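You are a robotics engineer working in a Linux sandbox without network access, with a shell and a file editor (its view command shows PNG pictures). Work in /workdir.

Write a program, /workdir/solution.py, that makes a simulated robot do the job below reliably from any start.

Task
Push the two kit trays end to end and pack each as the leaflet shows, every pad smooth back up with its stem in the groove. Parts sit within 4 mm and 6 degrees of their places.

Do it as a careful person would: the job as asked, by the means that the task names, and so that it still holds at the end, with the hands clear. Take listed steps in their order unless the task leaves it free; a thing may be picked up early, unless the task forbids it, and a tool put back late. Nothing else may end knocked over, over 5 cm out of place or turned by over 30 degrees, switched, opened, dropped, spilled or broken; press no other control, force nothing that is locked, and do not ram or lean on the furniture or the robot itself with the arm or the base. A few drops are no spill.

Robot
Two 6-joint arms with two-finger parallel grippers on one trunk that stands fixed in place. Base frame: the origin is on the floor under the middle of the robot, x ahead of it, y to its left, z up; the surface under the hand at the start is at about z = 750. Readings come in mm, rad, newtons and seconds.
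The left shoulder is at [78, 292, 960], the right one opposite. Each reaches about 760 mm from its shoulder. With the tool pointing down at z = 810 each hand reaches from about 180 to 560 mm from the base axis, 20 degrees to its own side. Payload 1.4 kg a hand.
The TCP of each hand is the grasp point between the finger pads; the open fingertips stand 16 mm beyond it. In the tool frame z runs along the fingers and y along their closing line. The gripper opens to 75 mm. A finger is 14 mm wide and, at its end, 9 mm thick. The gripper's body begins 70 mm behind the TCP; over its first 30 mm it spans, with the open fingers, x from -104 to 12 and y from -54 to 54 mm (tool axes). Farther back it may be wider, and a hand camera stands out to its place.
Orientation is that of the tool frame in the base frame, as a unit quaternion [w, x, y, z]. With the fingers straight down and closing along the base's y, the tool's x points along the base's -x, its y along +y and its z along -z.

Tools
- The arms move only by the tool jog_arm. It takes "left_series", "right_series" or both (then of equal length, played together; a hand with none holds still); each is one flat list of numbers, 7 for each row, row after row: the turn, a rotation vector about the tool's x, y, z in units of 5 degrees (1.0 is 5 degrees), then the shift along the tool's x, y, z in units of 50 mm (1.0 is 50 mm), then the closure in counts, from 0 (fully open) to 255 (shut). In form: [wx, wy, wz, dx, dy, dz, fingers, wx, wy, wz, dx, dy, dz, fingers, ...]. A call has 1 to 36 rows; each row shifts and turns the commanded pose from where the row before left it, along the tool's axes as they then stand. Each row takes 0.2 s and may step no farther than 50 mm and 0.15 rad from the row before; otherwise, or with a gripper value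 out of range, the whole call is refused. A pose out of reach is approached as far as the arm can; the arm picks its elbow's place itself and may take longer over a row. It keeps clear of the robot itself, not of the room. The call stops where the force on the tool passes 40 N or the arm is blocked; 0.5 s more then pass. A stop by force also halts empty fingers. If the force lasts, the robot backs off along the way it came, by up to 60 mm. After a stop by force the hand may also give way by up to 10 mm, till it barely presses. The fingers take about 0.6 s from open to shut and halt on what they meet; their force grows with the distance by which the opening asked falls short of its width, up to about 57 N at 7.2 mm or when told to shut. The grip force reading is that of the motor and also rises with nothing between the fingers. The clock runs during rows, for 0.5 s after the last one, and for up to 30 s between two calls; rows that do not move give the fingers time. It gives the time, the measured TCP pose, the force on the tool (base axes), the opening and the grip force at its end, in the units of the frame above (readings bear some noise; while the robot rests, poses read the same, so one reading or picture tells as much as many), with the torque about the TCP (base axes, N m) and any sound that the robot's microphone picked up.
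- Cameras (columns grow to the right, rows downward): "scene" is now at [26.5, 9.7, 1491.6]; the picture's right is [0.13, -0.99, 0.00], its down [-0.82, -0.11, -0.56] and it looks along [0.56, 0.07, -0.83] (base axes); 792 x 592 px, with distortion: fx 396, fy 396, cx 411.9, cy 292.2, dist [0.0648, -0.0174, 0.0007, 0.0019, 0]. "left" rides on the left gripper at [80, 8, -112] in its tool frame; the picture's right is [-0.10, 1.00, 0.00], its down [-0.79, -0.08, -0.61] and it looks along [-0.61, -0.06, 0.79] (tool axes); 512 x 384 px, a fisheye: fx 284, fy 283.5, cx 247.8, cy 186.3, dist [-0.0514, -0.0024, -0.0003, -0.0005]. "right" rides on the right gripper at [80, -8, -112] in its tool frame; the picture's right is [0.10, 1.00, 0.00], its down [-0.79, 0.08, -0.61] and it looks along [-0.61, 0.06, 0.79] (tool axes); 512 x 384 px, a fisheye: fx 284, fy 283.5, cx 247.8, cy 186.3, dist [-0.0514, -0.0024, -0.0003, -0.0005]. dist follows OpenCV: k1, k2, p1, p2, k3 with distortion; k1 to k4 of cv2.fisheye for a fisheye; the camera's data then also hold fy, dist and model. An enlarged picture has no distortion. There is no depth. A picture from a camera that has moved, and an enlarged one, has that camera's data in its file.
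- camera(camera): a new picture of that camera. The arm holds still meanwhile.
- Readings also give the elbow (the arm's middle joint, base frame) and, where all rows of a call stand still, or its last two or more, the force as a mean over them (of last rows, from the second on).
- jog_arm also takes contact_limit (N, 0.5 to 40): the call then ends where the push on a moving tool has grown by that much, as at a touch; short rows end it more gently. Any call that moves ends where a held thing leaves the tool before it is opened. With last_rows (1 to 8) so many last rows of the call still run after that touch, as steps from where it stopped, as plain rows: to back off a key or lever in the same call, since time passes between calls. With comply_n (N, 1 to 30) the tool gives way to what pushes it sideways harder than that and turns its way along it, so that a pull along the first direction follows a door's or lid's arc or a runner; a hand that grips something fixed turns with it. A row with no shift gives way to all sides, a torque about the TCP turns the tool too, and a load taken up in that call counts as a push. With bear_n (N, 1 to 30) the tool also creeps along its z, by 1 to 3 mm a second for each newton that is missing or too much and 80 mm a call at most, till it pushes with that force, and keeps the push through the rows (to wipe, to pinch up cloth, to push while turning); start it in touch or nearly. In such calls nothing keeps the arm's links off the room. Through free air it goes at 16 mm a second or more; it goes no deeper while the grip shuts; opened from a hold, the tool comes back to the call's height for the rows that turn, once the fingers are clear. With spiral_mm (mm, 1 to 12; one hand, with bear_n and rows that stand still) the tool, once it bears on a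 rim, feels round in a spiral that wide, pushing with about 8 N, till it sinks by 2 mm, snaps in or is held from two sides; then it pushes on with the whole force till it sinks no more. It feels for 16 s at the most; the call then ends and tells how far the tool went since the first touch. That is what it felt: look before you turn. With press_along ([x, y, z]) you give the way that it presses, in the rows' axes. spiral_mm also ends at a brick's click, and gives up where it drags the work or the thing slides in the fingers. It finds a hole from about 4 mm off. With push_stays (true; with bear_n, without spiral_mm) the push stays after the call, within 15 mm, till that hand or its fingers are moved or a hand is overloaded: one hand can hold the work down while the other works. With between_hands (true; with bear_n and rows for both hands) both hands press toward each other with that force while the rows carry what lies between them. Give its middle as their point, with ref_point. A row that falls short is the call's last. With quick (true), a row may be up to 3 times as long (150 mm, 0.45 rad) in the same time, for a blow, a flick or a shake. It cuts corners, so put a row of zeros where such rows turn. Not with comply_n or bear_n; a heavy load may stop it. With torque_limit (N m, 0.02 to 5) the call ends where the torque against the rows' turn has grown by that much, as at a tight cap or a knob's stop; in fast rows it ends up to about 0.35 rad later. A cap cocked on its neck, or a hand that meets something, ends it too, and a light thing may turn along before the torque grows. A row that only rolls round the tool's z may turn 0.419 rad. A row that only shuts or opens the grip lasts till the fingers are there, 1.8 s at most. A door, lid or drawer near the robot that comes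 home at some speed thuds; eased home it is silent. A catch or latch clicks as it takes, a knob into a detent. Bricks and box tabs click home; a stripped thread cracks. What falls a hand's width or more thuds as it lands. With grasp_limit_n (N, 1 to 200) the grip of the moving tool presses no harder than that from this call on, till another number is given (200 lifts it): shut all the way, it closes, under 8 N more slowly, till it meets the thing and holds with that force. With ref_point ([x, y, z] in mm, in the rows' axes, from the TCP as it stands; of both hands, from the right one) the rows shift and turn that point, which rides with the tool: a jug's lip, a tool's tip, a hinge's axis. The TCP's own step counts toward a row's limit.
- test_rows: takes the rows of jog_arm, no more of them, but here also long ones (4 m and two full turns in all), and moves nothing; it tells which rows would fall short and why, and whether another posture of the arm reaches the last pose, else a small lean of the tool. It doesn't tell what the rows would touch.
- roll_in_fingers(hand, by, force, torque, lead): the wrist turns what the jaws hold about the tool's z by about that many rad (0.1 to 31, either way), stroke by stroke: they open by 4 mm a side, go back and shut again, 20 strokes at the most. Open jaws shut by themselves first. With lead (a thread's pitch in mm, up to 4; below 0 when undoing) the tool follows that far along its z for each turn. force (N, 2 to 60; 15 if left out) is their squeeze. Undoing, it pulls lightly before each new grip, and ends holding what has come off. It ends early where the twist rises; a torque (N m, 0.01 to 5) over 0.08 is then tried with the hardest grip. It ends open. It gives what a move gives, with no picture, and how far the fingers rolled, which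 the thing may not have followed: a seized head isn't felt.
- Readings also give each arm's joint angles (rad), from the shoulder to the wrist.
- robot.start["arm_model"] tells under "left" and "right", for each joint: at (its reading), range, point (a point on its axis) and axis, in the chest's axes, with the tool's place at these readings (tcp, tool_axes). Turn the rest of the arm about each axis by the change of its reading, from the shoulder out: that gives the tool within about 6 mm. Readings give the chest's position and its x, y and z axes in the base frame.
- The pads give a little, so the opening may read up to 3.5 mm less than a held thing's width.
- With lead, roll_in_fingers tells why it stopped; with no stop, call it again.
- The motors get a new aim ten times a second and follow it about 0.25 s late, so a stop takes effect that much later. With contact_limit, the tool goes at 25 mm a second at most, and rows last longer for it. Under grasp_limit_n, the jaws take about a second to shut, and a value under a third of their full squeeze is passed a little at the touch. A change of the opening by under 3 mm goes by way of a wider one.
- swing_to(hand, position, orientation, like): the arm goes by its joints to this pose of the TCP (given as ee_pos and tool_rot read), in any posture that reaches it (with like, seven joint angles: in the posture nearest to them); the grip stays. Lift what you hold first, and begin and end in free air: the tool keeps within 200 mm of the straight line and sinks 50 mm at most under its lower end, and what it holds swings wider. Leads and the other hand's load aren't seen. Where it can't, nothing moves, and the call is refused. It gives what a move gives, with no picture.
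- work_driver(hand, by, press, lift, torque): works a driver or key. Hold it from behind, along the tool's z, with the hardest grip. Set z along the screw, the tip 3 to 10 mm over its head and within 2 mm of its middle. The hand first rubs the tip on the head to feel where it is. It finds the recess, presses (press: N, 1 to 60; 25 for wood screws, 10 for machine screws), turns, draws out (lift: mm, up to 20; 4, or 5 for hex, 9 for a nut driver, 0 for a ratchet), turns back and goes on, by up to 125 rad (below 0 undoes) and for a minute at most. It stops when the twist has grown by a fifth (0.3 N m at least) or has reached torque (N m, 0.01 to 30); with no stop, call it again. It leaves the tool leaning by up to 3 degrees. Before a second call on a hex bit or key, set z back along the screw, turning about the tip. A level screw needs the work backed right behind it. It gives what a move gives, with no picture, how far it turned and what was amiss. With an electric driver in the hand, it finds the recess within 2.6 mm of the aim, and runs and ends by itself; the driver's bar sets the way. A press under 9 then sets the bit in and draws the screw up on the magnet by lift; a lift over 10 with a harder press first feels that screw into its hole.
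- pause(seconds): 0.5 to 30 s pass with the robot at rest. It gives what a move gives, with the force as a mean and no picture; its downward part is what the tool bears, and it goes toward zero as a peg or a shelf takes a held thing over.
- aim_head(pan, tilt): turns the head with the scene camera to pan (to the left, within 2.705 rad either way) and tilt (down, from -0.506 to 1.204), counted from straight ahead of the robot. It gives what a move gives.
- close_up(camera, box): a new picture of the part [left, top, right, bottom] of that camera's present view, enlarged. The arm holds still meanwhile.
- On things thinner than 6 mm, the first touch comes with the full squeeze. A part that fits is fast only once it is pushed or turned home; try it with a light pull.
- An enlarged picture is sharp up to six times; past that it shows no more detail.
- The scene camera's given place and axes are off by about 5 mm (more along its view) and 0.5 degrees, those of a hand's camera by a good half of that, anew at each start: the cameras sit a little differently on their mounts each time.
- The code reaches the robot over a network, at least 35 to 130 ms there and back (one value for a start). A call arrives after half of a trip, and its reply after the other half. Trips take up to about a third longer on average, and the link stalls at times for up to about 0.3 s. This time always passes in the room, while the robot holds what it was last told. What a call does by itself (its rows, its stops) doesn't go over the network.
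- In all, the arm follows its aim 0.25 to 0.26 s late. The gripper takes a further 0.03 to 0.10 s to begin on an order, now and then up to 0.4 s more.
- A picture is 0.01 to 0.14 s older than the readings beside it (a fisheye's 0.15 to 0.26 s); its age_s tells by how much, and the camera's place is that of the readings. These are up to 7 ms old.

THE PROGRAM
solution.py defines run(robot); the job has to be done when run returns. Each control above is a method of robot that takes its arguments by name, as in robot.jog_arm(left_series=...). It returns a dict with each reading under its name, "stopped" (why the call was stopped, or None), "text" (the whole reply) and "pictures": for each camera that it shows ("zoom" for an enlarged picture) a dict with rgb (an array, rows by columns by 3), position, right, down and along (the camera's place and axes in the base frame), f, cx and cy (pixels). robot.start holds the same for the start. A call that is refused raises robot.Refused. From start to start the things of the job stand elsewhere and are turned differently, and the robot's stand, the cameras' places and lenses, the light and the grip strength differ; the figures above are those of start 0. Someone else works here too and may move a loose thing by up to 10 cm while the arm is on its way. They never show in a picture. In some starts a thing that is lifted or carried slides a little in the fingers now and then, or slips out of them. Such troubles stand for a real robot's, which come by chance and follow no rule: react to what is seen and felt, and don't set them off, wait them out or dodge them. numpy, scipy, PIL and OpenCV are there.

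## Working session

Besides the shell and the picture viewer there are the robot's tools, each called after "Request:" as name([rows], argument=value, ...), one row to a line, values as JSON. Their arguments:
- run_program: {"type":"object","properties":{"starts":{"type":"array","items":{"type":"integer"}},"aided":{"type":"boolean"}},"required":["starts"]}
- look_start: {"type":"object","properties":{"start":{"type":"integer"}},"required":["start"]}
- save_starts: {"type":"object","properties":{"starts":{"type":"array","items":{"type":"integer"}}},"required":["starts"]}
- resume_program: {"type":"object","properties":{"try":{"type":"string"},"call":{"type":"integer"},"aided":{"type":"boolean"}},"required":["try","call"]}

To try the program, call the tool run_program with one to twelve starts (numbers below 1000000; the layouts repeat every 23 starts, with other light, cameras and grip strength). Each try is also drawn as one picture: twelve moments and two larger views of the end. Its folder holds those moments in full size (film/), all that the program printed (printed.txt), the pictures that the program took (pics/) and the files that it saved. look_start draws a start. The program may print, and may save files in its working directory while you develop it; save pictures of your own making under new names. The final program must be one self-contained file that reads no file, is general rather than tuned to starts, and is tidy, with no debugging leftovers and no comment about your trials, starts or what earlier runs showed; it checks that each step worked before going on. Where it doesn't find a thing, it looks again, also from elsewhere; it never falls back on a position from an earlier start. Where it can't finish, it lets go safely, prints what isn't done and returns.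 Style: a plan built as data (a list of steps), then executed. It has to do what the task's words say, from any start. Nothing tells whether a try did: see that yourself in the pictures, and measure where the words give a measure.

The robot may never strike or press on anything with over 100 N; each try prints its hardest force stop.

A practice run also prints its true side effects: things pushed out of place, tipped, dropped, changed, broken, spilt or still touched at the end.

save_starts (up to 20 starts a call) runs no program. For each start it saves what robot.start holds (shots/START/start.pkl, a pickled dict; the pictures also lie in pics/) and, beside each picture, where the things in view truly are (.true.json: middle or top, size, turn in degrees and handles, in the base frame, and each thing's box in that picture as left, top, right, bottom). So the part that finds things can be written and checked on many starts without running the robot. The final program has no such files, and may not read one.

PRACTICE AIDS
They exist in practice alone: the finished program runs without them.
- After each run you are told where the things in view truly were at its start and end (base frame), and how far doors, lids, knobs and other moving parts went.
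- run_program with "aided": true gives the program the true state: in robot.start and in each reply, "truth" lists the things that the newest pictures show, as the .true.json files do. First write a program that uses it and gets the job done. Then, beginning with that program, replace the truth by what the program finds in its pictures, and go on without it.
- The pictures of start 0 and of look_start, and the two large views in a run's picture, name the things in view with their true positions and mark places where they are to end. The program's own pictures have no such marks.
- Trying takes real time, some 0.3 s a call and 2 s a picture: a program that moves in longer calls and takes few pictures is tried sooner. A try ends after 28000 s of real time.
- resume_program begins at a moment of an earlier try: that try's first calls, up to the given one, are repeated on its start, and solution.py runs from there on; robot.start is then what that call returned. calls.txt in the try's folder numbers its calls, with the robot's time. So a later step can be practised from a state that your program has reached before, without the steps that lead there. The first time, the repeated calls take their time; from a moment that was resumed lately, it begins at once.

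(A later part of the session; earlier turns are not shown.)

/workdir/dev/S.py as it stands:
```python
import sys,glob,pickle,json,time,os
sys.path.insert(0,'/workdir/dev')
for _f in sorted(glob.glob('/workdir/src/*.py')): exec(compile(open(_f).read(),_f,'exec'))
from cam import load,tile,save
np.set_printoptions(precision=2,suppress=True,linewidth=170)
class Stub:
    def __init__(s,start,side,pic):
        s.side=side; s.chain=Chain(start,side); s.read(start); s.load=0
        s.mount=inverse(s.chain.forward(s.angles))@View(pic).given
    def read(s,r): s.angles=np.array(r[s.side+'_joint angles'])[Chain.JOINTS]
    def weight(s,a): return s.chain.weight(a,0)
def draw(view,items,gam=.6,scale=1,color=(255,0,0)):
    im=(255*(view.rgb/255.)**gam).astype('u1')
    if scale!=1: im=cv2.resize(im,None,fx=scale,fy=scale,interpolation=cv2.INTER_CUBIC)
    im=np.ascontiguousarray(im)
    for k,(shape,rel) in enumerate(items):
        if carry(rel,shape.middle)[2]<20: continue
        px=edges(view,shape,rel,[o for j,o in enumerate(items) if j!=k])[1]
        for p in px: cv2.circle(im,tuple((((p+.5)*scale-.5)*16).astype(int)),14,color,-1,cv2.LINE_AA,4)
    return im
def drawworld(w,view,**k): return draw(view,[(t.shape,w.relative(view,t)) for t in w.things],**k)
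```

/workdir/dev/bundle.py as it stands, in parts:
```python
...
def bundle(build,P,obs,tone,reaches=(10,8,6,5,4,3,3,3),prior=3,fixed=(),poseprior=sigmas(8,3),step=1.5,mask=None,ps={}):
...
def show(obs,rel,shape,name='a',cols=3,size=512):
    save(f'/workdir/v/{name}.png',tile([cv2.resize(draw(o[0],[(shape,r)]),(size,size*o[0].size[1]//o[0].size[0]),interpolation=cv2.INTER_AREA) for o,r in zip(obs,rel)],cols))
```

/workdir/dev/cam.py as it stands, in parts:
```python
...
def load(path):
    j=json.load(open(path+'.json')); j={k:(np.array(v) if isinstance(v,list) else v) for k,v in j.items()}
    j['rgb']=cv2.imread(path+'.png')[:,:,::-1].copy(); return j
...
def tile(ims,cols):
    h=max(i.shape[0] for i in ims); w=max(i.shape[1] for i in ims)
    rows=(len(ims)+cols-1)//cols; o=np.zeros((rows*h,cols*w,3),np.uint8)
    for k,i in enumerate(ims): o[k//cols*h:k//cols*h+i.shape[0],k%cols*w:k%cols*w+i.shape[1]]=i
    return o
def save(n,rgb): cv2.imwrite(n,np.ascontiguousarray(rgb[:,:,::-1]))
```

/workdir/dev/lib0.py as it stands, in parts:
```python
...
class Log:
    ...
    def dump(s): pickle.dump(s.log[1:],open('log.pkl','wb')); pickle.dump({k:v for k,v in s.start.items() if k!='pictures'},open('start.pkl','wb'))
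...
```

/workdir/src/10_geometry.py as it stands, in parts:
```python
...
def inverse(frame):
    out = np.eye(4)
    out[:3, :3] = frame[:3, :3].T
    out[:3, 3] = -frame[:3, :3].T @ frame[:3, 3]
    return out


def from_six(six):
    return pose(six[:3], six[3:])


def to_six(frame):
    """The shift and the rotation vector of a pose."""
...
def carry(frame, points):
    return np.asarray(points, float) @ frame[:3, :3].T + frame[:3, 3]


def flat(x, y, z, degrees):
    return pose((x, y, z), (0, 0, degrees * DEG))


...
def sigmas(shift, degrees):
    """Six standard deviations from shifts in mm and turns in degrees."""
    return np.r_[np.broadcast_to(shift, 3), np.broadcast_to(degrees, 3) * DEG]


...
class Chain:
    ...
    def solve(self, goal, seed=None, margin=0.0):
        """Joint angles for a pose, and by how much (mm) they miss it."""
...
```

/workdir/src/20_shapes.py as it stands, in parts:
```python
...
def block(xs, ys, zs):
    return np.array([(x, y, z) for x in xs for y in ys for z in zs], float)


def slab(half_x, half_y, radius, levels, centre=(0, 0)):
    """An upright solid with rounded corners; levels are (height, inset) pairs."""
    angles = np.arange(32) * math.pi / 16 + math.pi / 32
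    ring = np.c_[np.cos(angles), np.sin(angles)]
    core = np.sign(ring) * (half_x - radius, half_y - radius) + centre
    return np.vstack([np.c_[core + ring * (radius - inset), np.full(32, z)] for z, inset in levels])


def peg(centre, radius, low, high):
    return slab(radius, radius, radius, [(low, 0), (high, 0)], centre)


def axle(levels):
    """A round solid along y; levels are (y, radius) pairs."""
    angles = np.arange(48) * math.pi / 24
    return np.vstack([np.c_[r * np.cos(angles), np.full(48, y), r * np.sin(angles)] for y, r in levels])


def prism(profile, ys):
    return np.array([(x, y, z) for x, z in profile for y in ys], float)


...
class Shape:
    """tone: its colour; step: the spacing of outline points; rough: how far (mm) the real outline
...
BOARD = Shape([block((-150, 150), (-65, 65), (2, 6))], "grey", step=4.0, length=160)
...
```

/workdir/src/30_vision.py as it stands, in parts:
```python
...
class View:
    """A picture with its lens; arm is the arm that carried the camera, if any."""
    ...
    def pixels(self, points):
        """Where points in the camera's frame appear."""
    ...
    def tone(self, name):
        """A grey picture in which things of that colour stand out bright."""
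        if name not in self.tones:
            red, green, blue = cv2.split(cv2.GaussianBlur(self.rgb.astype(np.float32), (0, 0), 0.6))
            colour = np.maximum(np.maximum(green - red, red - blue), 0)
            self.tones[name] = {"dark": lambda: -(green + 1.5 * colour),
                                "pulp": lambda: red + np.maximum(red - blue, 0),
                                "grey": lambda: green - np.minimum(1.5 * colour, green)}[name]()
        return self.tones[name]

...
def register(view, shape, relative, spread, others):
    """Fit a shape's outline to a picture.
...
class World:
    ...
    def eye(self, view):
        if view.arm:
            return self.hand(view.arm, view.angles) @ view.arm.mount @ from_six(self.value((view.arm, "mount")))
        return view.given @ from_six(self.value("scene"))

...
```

View /workdir/v/b.png

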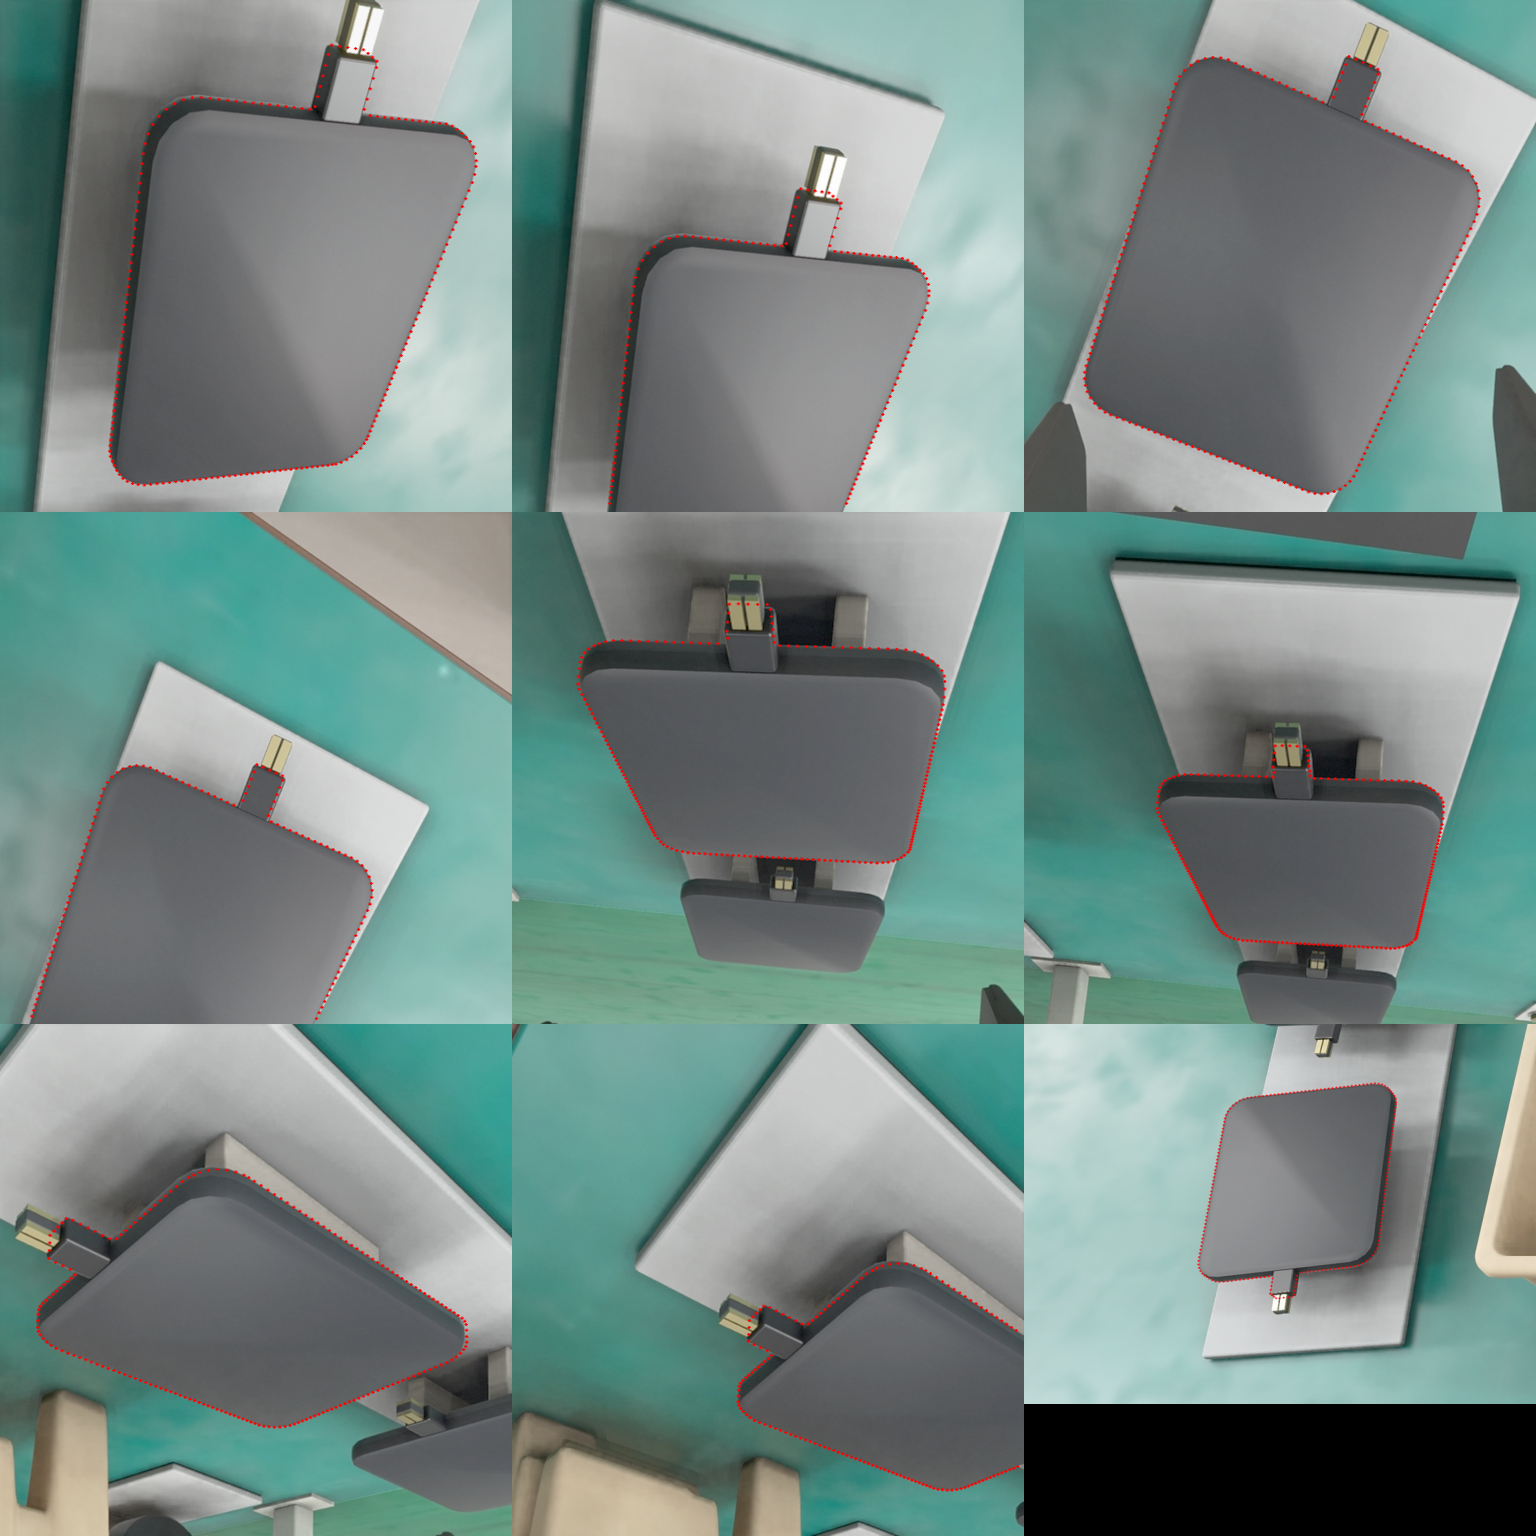

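View /workdir/v/a.png

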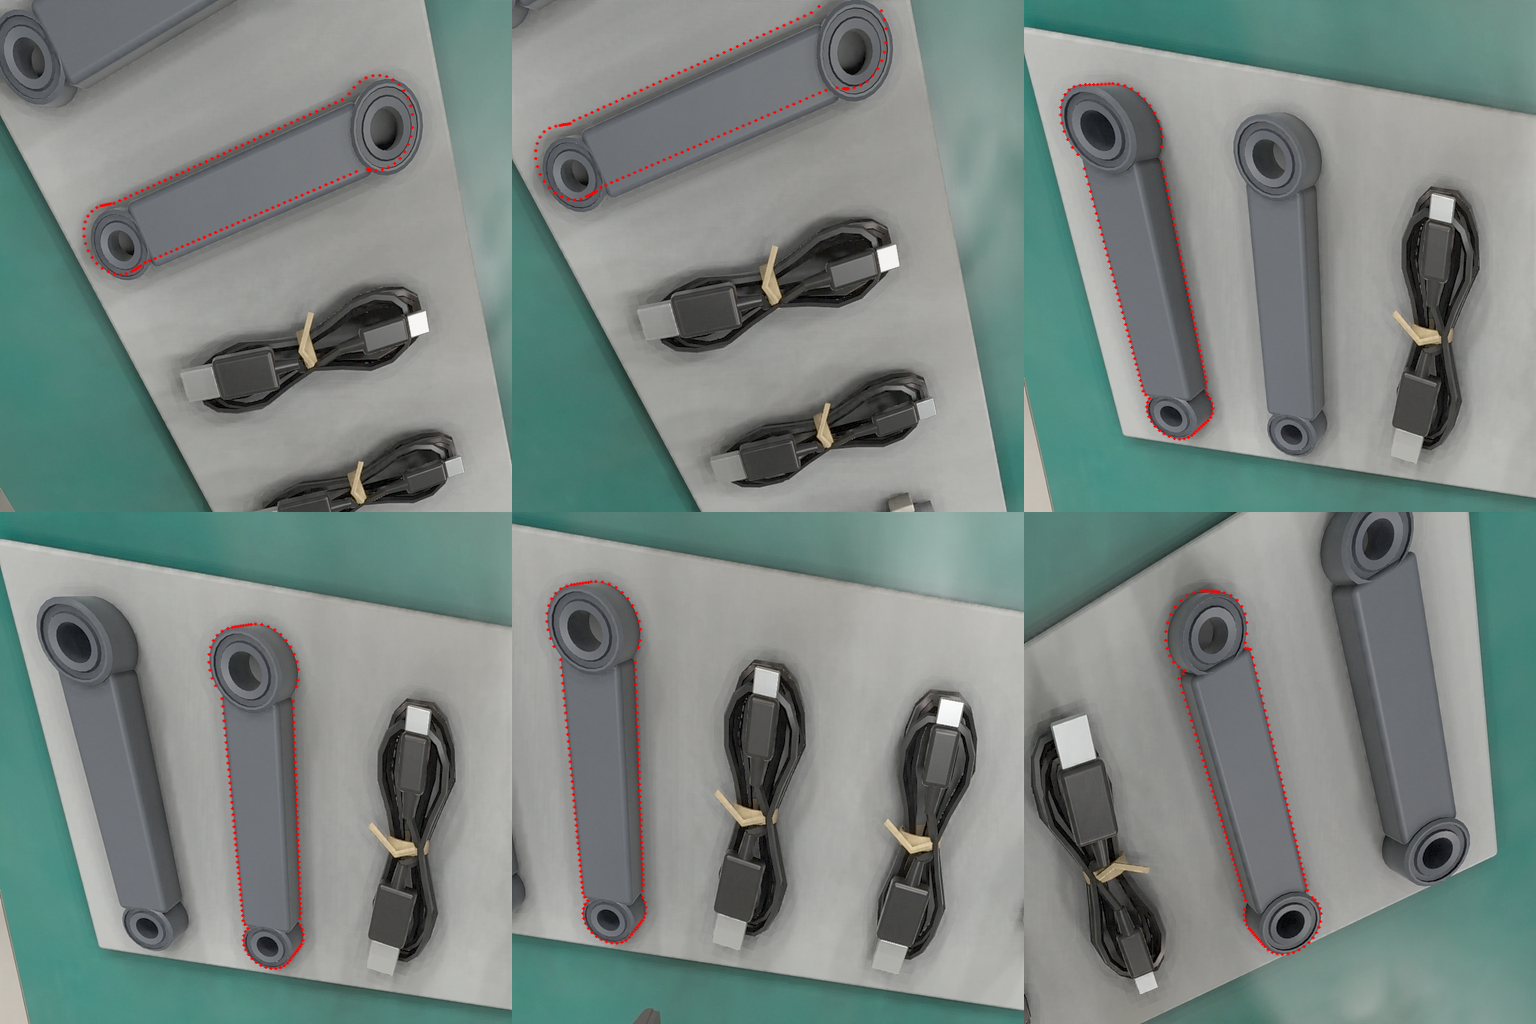

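```bash
cd /workdir/dev && python - <<'E'
from S import *
p=load('../runs/008_start15/pics/014_zoom'); im=p['rgb']
for v in range(140,230,2): print(v,im[v,238:243].mean(0),end=' | ' if v%8 else '\n')
save('../v/a.png',np.hstack([cv2.resize((255*(im[60:300,70:440]/255.)**.7).astype('u1'),None,fx=4,fy=4,interpolation=cv2.INTER_NEAREST)]))
E
```

```text
140 [82.4 83.2 81. ] | 142 [73.6 73.6 72. ] | 144 [64.8 65.2 63.4]
146 [55.4 55.4 53.8] | 148 [48.8 49.4 47.8] | 150 [47.6 48.4 47.2] | 152 [45.8 47.2 48. ]
154 [37.2 39.  42.4] | 156 [47.  50.8 54.8] | 158 [52.2 56.4 61.4] | 160 [62.2 66.4 70.8]
162 [68.  71.2 75.6] | 164 [67.2 70.  74.8] | 166 [67.  70.  74.8] | 168 [67.2 70.2 75. ]
170 [67.8 70.2 75.2] | 172 [66.4 70.2 74.4] | 174 [66.8 69.8 74.4] | 176 [67.2 70.  74.8]
178 [67.  69.8 74.6] | 180 [66.8 70.2 74.2] | 182 [67.  70.6 74.6] | 184 [66.6 70.2 74.4]
186 [67.  70.4 74.6] | 188 [66.2 69.4 74. ] | 190 [67.6 70.  74.8] | 192 [66.6 70.2 73.6]
194 [66.4 70.  74. ] | 196 [66.8 70.4 73.6] | 198 [66.4 70.4 73.6] | 200 [66.6 70.2 74.2]
202 [66.8 70.4 74.2] | 204 [65.6 69.2 73.4] | 206 [65.8 69.  73. ] | 208 [66.8 70.8 74.8]
210 [67.  70.8 74.2] | 212 [66.  69.4 73.2] | 214 [67.  70.4 74. ] | 216 [66.4 70.  74. ]
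218 [65.4 69.2 73.6] | 220 [66.8 69.4 73.6] | 222 [66.  69.4 73.6] | 224 [66.4 69.6 73.6]
226 [56.6 60.8 65.2] | 228 [51.  54.6 59.4] | 
```

View /workdir/v/a.png

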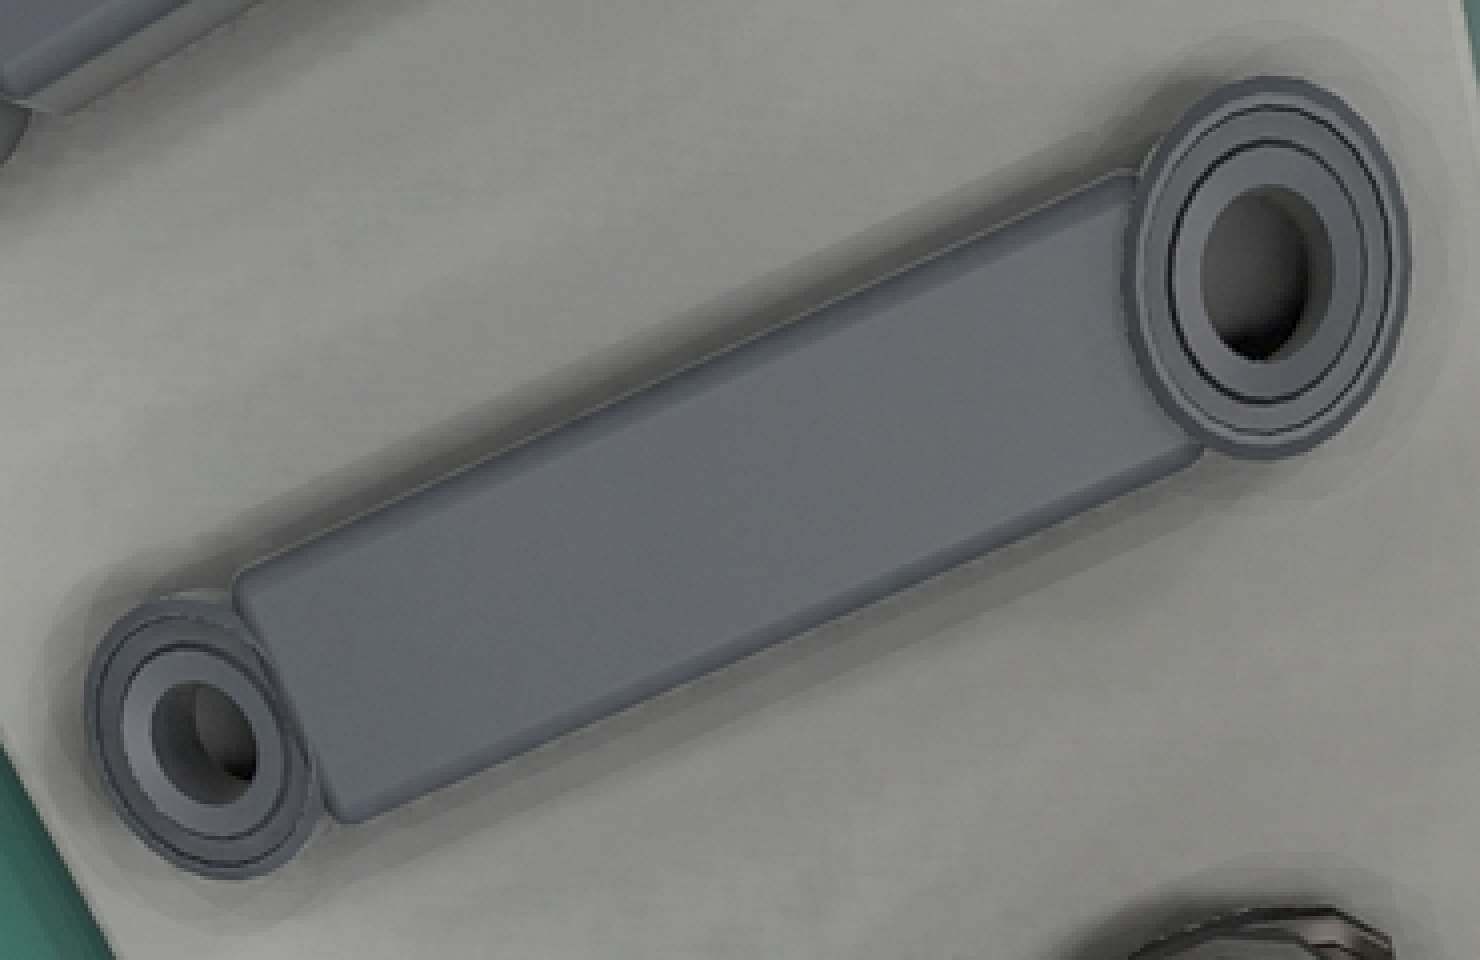

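```bash
cd /workdir && python - <<'E'
s=open('src/30_vision.py').read()
s=s.replace('''"pulp": lambda: red''','''"steel": lambda: -(green + 1.5 * colour - 5 * np.clip(blue - green, -8, 8) + 40),
                                "pulp": lambda: red''')
open('src/30_vision.py','w').write(s)
s=open('src/20_shapes.py').read()
s=s[:s.index('POST = ')]+'''POST = Shape([axle([(-99.5, 38.6), (-97.3, 43.8), (-94.5, 46), (-89, 43.8), (-86.9, 38.6)]),
              axle([(-90, 19.1), (97, 19.1), (99.5, 18)]),
              np.vstack([axle([(32.9, 40), (56.8, 40)]) + (-0.3, 0, 1.1), prism([(37, 43.1)], (32.9, 56.8))]),
              peg((54.1, 44.9), 10.9, 34.9, 42.9), block((33, 54.1), (34, 55.8), (34.9, 40.9))],
             "dark", step=3.0, rough=0.3)
LINK = Shape([block((-8.5, 8.5), (-37.5, 40), (0, 14.2)), peg((0, 44.3), 10.7, 0, 16), peg((0, -45.3), 9.3, 0, 14)],
             "steel")
PAD = Shape([slab(50.9, 43, 11.5, [(0, 1.7), (1.7, 0), (6.4, 0), (7.9, 1.5)]), block((-63, -49), (-4.2, 4.2), (1, 7.4))],
            "dark", step=3.0)
CABLE = Shape([slab(20, 12.5, 12, [(1, 1), (8, 0)], (-25, 0)), slab(20, 12.5, 12, [(1, 1), (8, 0)], (20, 0)), block((-10, 5), (-6, 6), (0, 12))], "dark", rough=0.8)
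'''
open('src/20_shapes.py','w').write(s)
E
cd dev && cat >> S.py <<'E'
def ortho(v,rel,o,ex,ey,ur,vr,S=6,gam=.6,grid=5):
    U,V=np.meshgrid(np.arange(ur[0],ur[1],1/S),np.arange(vr[1],vr[0],-1/S)); P=np.array(o)+U[...,None]*np.array(ex)+V[...,None]*np.array(ey)
    uv=v.pixels(carry(rel,P)).astype('f4'); im=(255*(cv2.remap(v.rgb,uv[...,0],uv[...,1],cv2.INTER_CUBIC)/255.)**gam).astype('u1')
    if grid:
      for u in range(int(ur[0]//grid*grid),int(ur[1]),grid):
        for w in range(int(vr[0]//grid*grid),int(vr[1]),grid): cv2.circle(im,(int((u-ur[0])*S),int((vr[1]-w)*S)),1,(255,0,0) if u==0 or w==0 else (255,255,0) if u%25==0 or w%25==0 else (0,255,255),-1)
    return im
E
cat > f_cab.py <<'E'
from bundle import *
views,T=pickle.load(open('t1.pkl','rb')); eyes=pickle.load(open('eyes.pkl','rb'))
V={k:View(load(views[k][0])) for k in (3,4,5,13,14,15,16,20,21,22,23,27,28,29,30)}
both=Shape([carry(inverse(T['link1'])@T[n],s) for n in('link0','link1') for s in LINK.solids],'steel')
for k,zs in((14,(13,15,16)),(21,(20,22,23)),(28,(27,29,30)),(3,(4,5))):
    v=V[k]; rel=inverse(eyes.get(k,views[k][1]))@T['link1']
    f=register(v,LINK,rel,np.diag(sigmas((8,8,4),2)**2),[]); print(k,f[3],to_six(inverse(rel)@f[0])/sigmas(1,1))
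    rel=f[0]
    # joint refinement with the board edges
    for it in range(3):
        I=np.diag(1/sigmas(5,2)**2); b=np.zeros(6)
        for z in (k,)+zs:
            for sh,M in((both,np.eye(4)),(BOARD,inverse(T['link1'])@T['board'])):
                if V[z].model: continue
                g=register(V[z],sh,rel@M,np.diag(sigmas(.6,.3)**2),[])
                if g is None or g[3]<.6: continue
                h=to_six(inverse(g[0])@rel@M); J=np.stack([(to_six(inverse(g[0])@rel@from_six(e*1e-4)@M)-h)/1e-4 for e in np.eye(6)],1)
                I+=J.T@g[1]@J; b+=J.T@(g[2]-g[1]@h)
        d=np.linalg.solve(I,b); rel=rel@from_six(d); print('  ',d/sigmas(1,1))
    for z in zs+(k,): eyes[z]=T['link1']@inverse(rel)
pickle.dump(eyes,open('eyes2.pkl','wb'))
ims=[]
for k,n in((14,'cab0'),(15,'cab0'),(15,'cab1'),(16,'cab1'),(21,'cab0'),(22,'cab1'),(28,'cab0'),(29,'cab1'),(4,'cab0'),(4,'cab1')):
    ims.append(ortho(V[k],inverse(eyes[k])@T[n],(0,0,6),(1,0,0),(0,1,0),(-55,55),(-22,22),S=7))
save('../v/a.png',tile(ims,2))
E
python f_cab.py
```

```text
14 0.684931506849315 [-11.24  -0.06   3.06   0.2    2.82  -0.38]
   [ 0.04  0.02  0.21  1.28 -1.11  0.3 ]
   [-0.67 -0.1  -1.47 -0.07 -1.12  0.05]
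   [ 1.52  0.25 -0.48 -0.94  0.05 -0.01]
21 0.9632352941176471 [-0.52 -0.87  1.2   0.29 -2.43 -0.64]
   [-0.04  0.51  0.24 -0.53  1.15  0.61]
   [-0.81 -0.2  -1.87 -0.02  0.77  0.1 ]
   [-0.11 -0.03 -0.28 -0.03  0.02  0.06]
28 0.8920863309352518 [-2.3  -1.66  1.81  0.77 -1.04  0.51]
   [-0.82  1.56 -2.74  1.64 -0.12 -0.41]
   [-0.12  0.09 -0.38  0.23 -0.34 -0.1 ]
   [-0.08 -0.03 -0.3   0.45 -0.02 -0.15]
3 0.9259259259259259 [-2.61  0.6   2.39  0.59  1.63  0.02]
   [-0.08  1.24  0.36 -0.12 -1.23 -0.26]
   [ 0.14 -0.08 -0.21 -0.   -0.08  0.02]
   [ 0.24 -0.34 -0.56 -0.06 -0.08  0.05]
```

View /workdir/v/a.png

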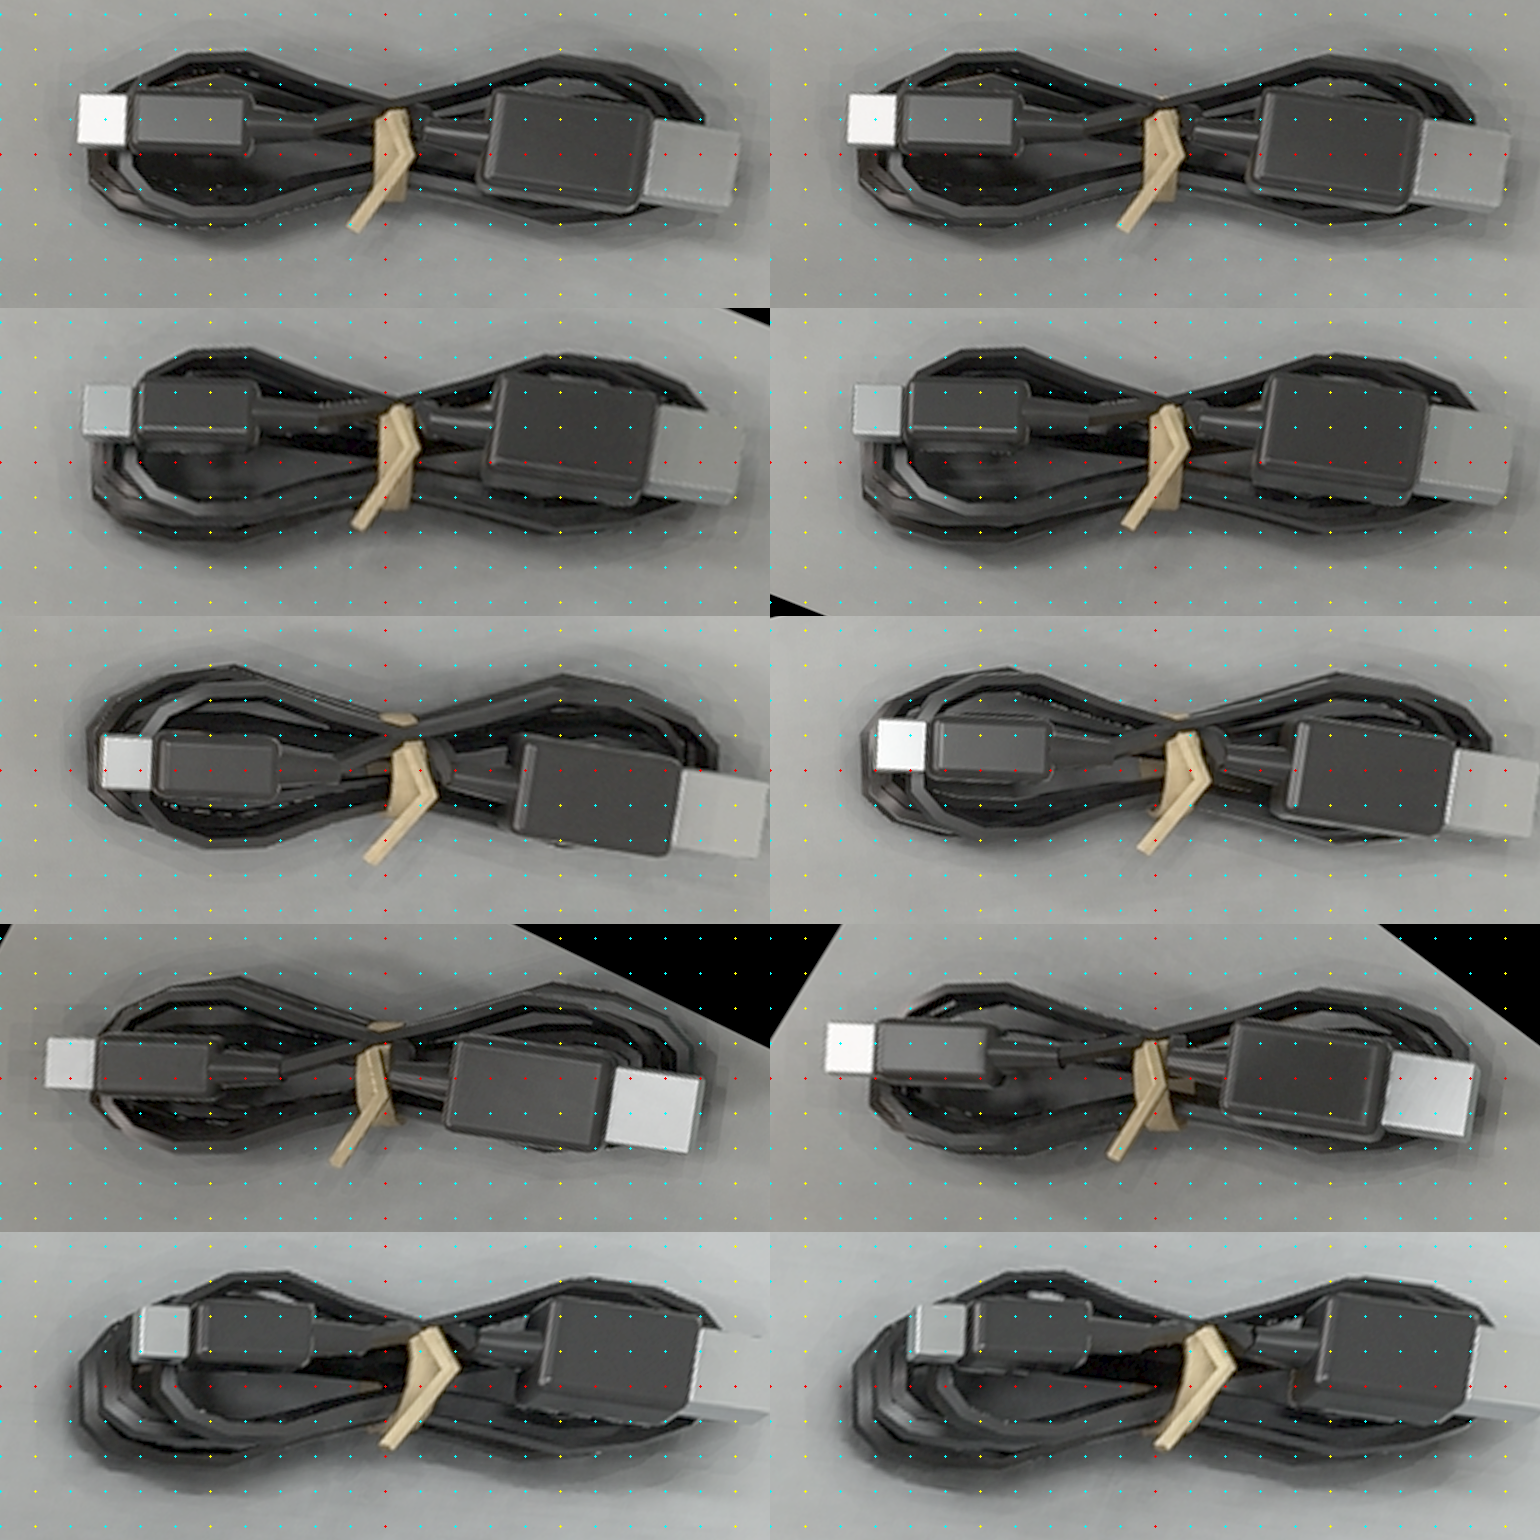

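```bash
cd /workdir/dev && cat > f_cab2.py <<'E'
from bundle import *
views,T=pickle.load(open('t1.pkl','rb')); eyes=pickle.load(open('eyes2.pkl','rb'))
V={k:View(load(views[k][0])) for k in (3,4,5,13,14,15,16,20,21,22,23,27,28,29,30)}
A=[(-42,-4),(-41,5),(-37,11),(-28,14),(-20,14),(2,6),(2,-4),(-20,-10),(-28,-11),(-38,-9)]
B=[(2,6),(24,14),(35,12),(42,9),(46,3),(45,-3),(36,-9),(24,-9),(2,-4)]
P={}
for n,L in(('a',A),('b',B)):
    for i,(x,y) in enumerate(L): P[f'{n}x{i}']=x;P[f'{n}y{i}']=y
P.update(z0=1.5,z1=8,px0=15,px1=36,py0=-7,py1=7.5,pz=16,qx0=-36,qx1=-19,qy0=0,qy1=7,qz=14)
def build(**P):
    out=[np.array([(P[f'{n}x{i}'],P[f'{n}y{i}'],z) for i in range(len(L)) for z in(P['z0'],P['z1'])]) for n,L in(('a',A),('b',B))]
    return out+[block((P['px0'],P['px1']),(P['py0'],P['py1']),(8,P['pz'])),block((P['qx0'],P['qx1']),(P['qy0'],P['qy1']),(8,P['qz']))]
und=Shape([block((37,49),(-7,5),(9,14.5)),block((-43,-36),(0,7),(10,13.5)),block((-5,4),(-11,7),(1,15))],'x')
obs=[]
for k,n in((14,'cab0'),(15,'cab0'),(15,'cab1'),(16,'cab1'),(21,'cab0'),(22,'cab1'),(28,'cab0'),(29,'cab1'),(4,'cab0'),(4,'cab1'),(22,'cab0'),(29,'cab0')):
    r=inverse(eyes[k])@T[n]; obs.append((V[k],r,[(und,r)]))
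import bundle as Bd
P,rel,sh=bundle(build,P,obs,'dark',reaches=(12,10,8,6,5,5,4,4),prior=1.2,poseprior=sigmas(.6,.4),step=1,ps=dict(z0=3,z1=3))
print([(round(P[f'ax{i}'],1),round(P[f'ay{i}'],1)) for i in range(len(A))],[(round(P[f'bx{i}'],1),round(P[f'by{i}'],1)) for i in range(len(B))])
show(obs[:9],rel,sh)
ims=[]
for k,x in((16,484),(16,534),(23,484),(23,534),(30,484),(30,534),(5,484),(5,534)):
    f=flat(x,-392 if x==484 else -387,756,7)
    ims.append(ortho(V[k],inverse(eyes[k])@f,(0,0,0),(0,-1,0),(0,0,1),(-42,42),(-10,40),S=6,gam=1))
    ims.append(ortho(V[k],inverse(eyes[k])@f,(0,0,30),(0,-1,0),(1,0,0),(-42,42),(-25,25),S=6,gam=1))
save('../v/b.png',tile(ims,4))
E
python f_cab2.py
```

```text
0.42/0.84 0.42/0.81 0.42/0.82 0.37/0.78 0.54/0.63 0.38/0.72 0.84/0.55 0.52/0.71 0.72/0.62 0.82/0.55 0.51/0.61 0.81/0.58
ax0=-41.9(±0.2), ay0=-4.0(±0.3), ax1=-41.0(±0.8), ay1=4.8(±1.1), ax2=-36.1(±0.6), ay2=10.5(±0.3), ax3=-28.0(±0.9), ay3=13.3(±0.3), ax4=-20.8(±0.5), ay4=14.2(±0.2), ax5=2.1(±1.1), ay5=6.4(±0.5), ax6=1.7(±1.1), ay6=-3.0(±0.5), ax7=-20.4(±0.6), ay7=-9.9(±0.2), ax8=-28.8(±0.7), ay8=-9.8(±0.2), ax9=-37.6(±0.5), ay9=-7.6(±0.3), bx0=1.8(±1.1), by0=6.5(±0.4), bx1=24.6(±0.4), by1=13.5(±0.2), bx2=34.8(±0.7), by2=11.7(±0.3), bx3=41.6(±0.7), by3=8.7(±0.4), bx4=46.1(±1.1), by4=3.1(±1.2), bx5=45.0(±1.2), by5=-3.0(±1.1), bx6=35.8(±0.6), by6=-8.6(±0.3), bx7=23.6(±0.6), by7=-9.2(±0.2), bx8=2.2(±1.2), by8=-3.4(±0.4), z0=1.5(±0.5), z1=10.1(±0.5), px0=14.8(±0.4), px1=36.0(±1.2), py0=-7.6(±0.3), py1=7.6(±0.6), pz=16.1(±0.9), qx0=-36.0(±1.2), qx1=-19.0(±1.2), qy0=0.0(±1.2), qy1=7.0(±1.2), qz=14.0(±1.2)
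[(np.float64(-41.9), np.float64(-4.0)), (np.float64(-41.0), np.float64(4.8)), (np.float64(-36.1), np.float64(10.5)), (np.float64(-28.0), np.float64(13.3)), (np.float64(-20.8), np.float64(14.2)), (np.float64(2.1), np.float64(6.4)), (np.float64(1.7), np.float64(-3.0)), (np.float64(-20.4), np.float64(-9.9)), (np.float64(-28.8), np.float64(-9.8)), (np.float64(-37.6), np.float64(-7.6))] [(np.float64(1.8), np.float64(6.5)), (np.float64(24.6), np.float64(13.5)), (np.float64(34.8), np.float64(11.7)), (np.float64(41.6), np.float64(8.7)), (np.float64(46.1), np.float64(3.1)), (np.float64(45.0), np.float64(-3.0)), (np.float64(35.8), np.float64(-8.6)), (np.float64(23.6), np.float64(-9.2)), (np.float64(2.2), np.float64(-3.4))]
```

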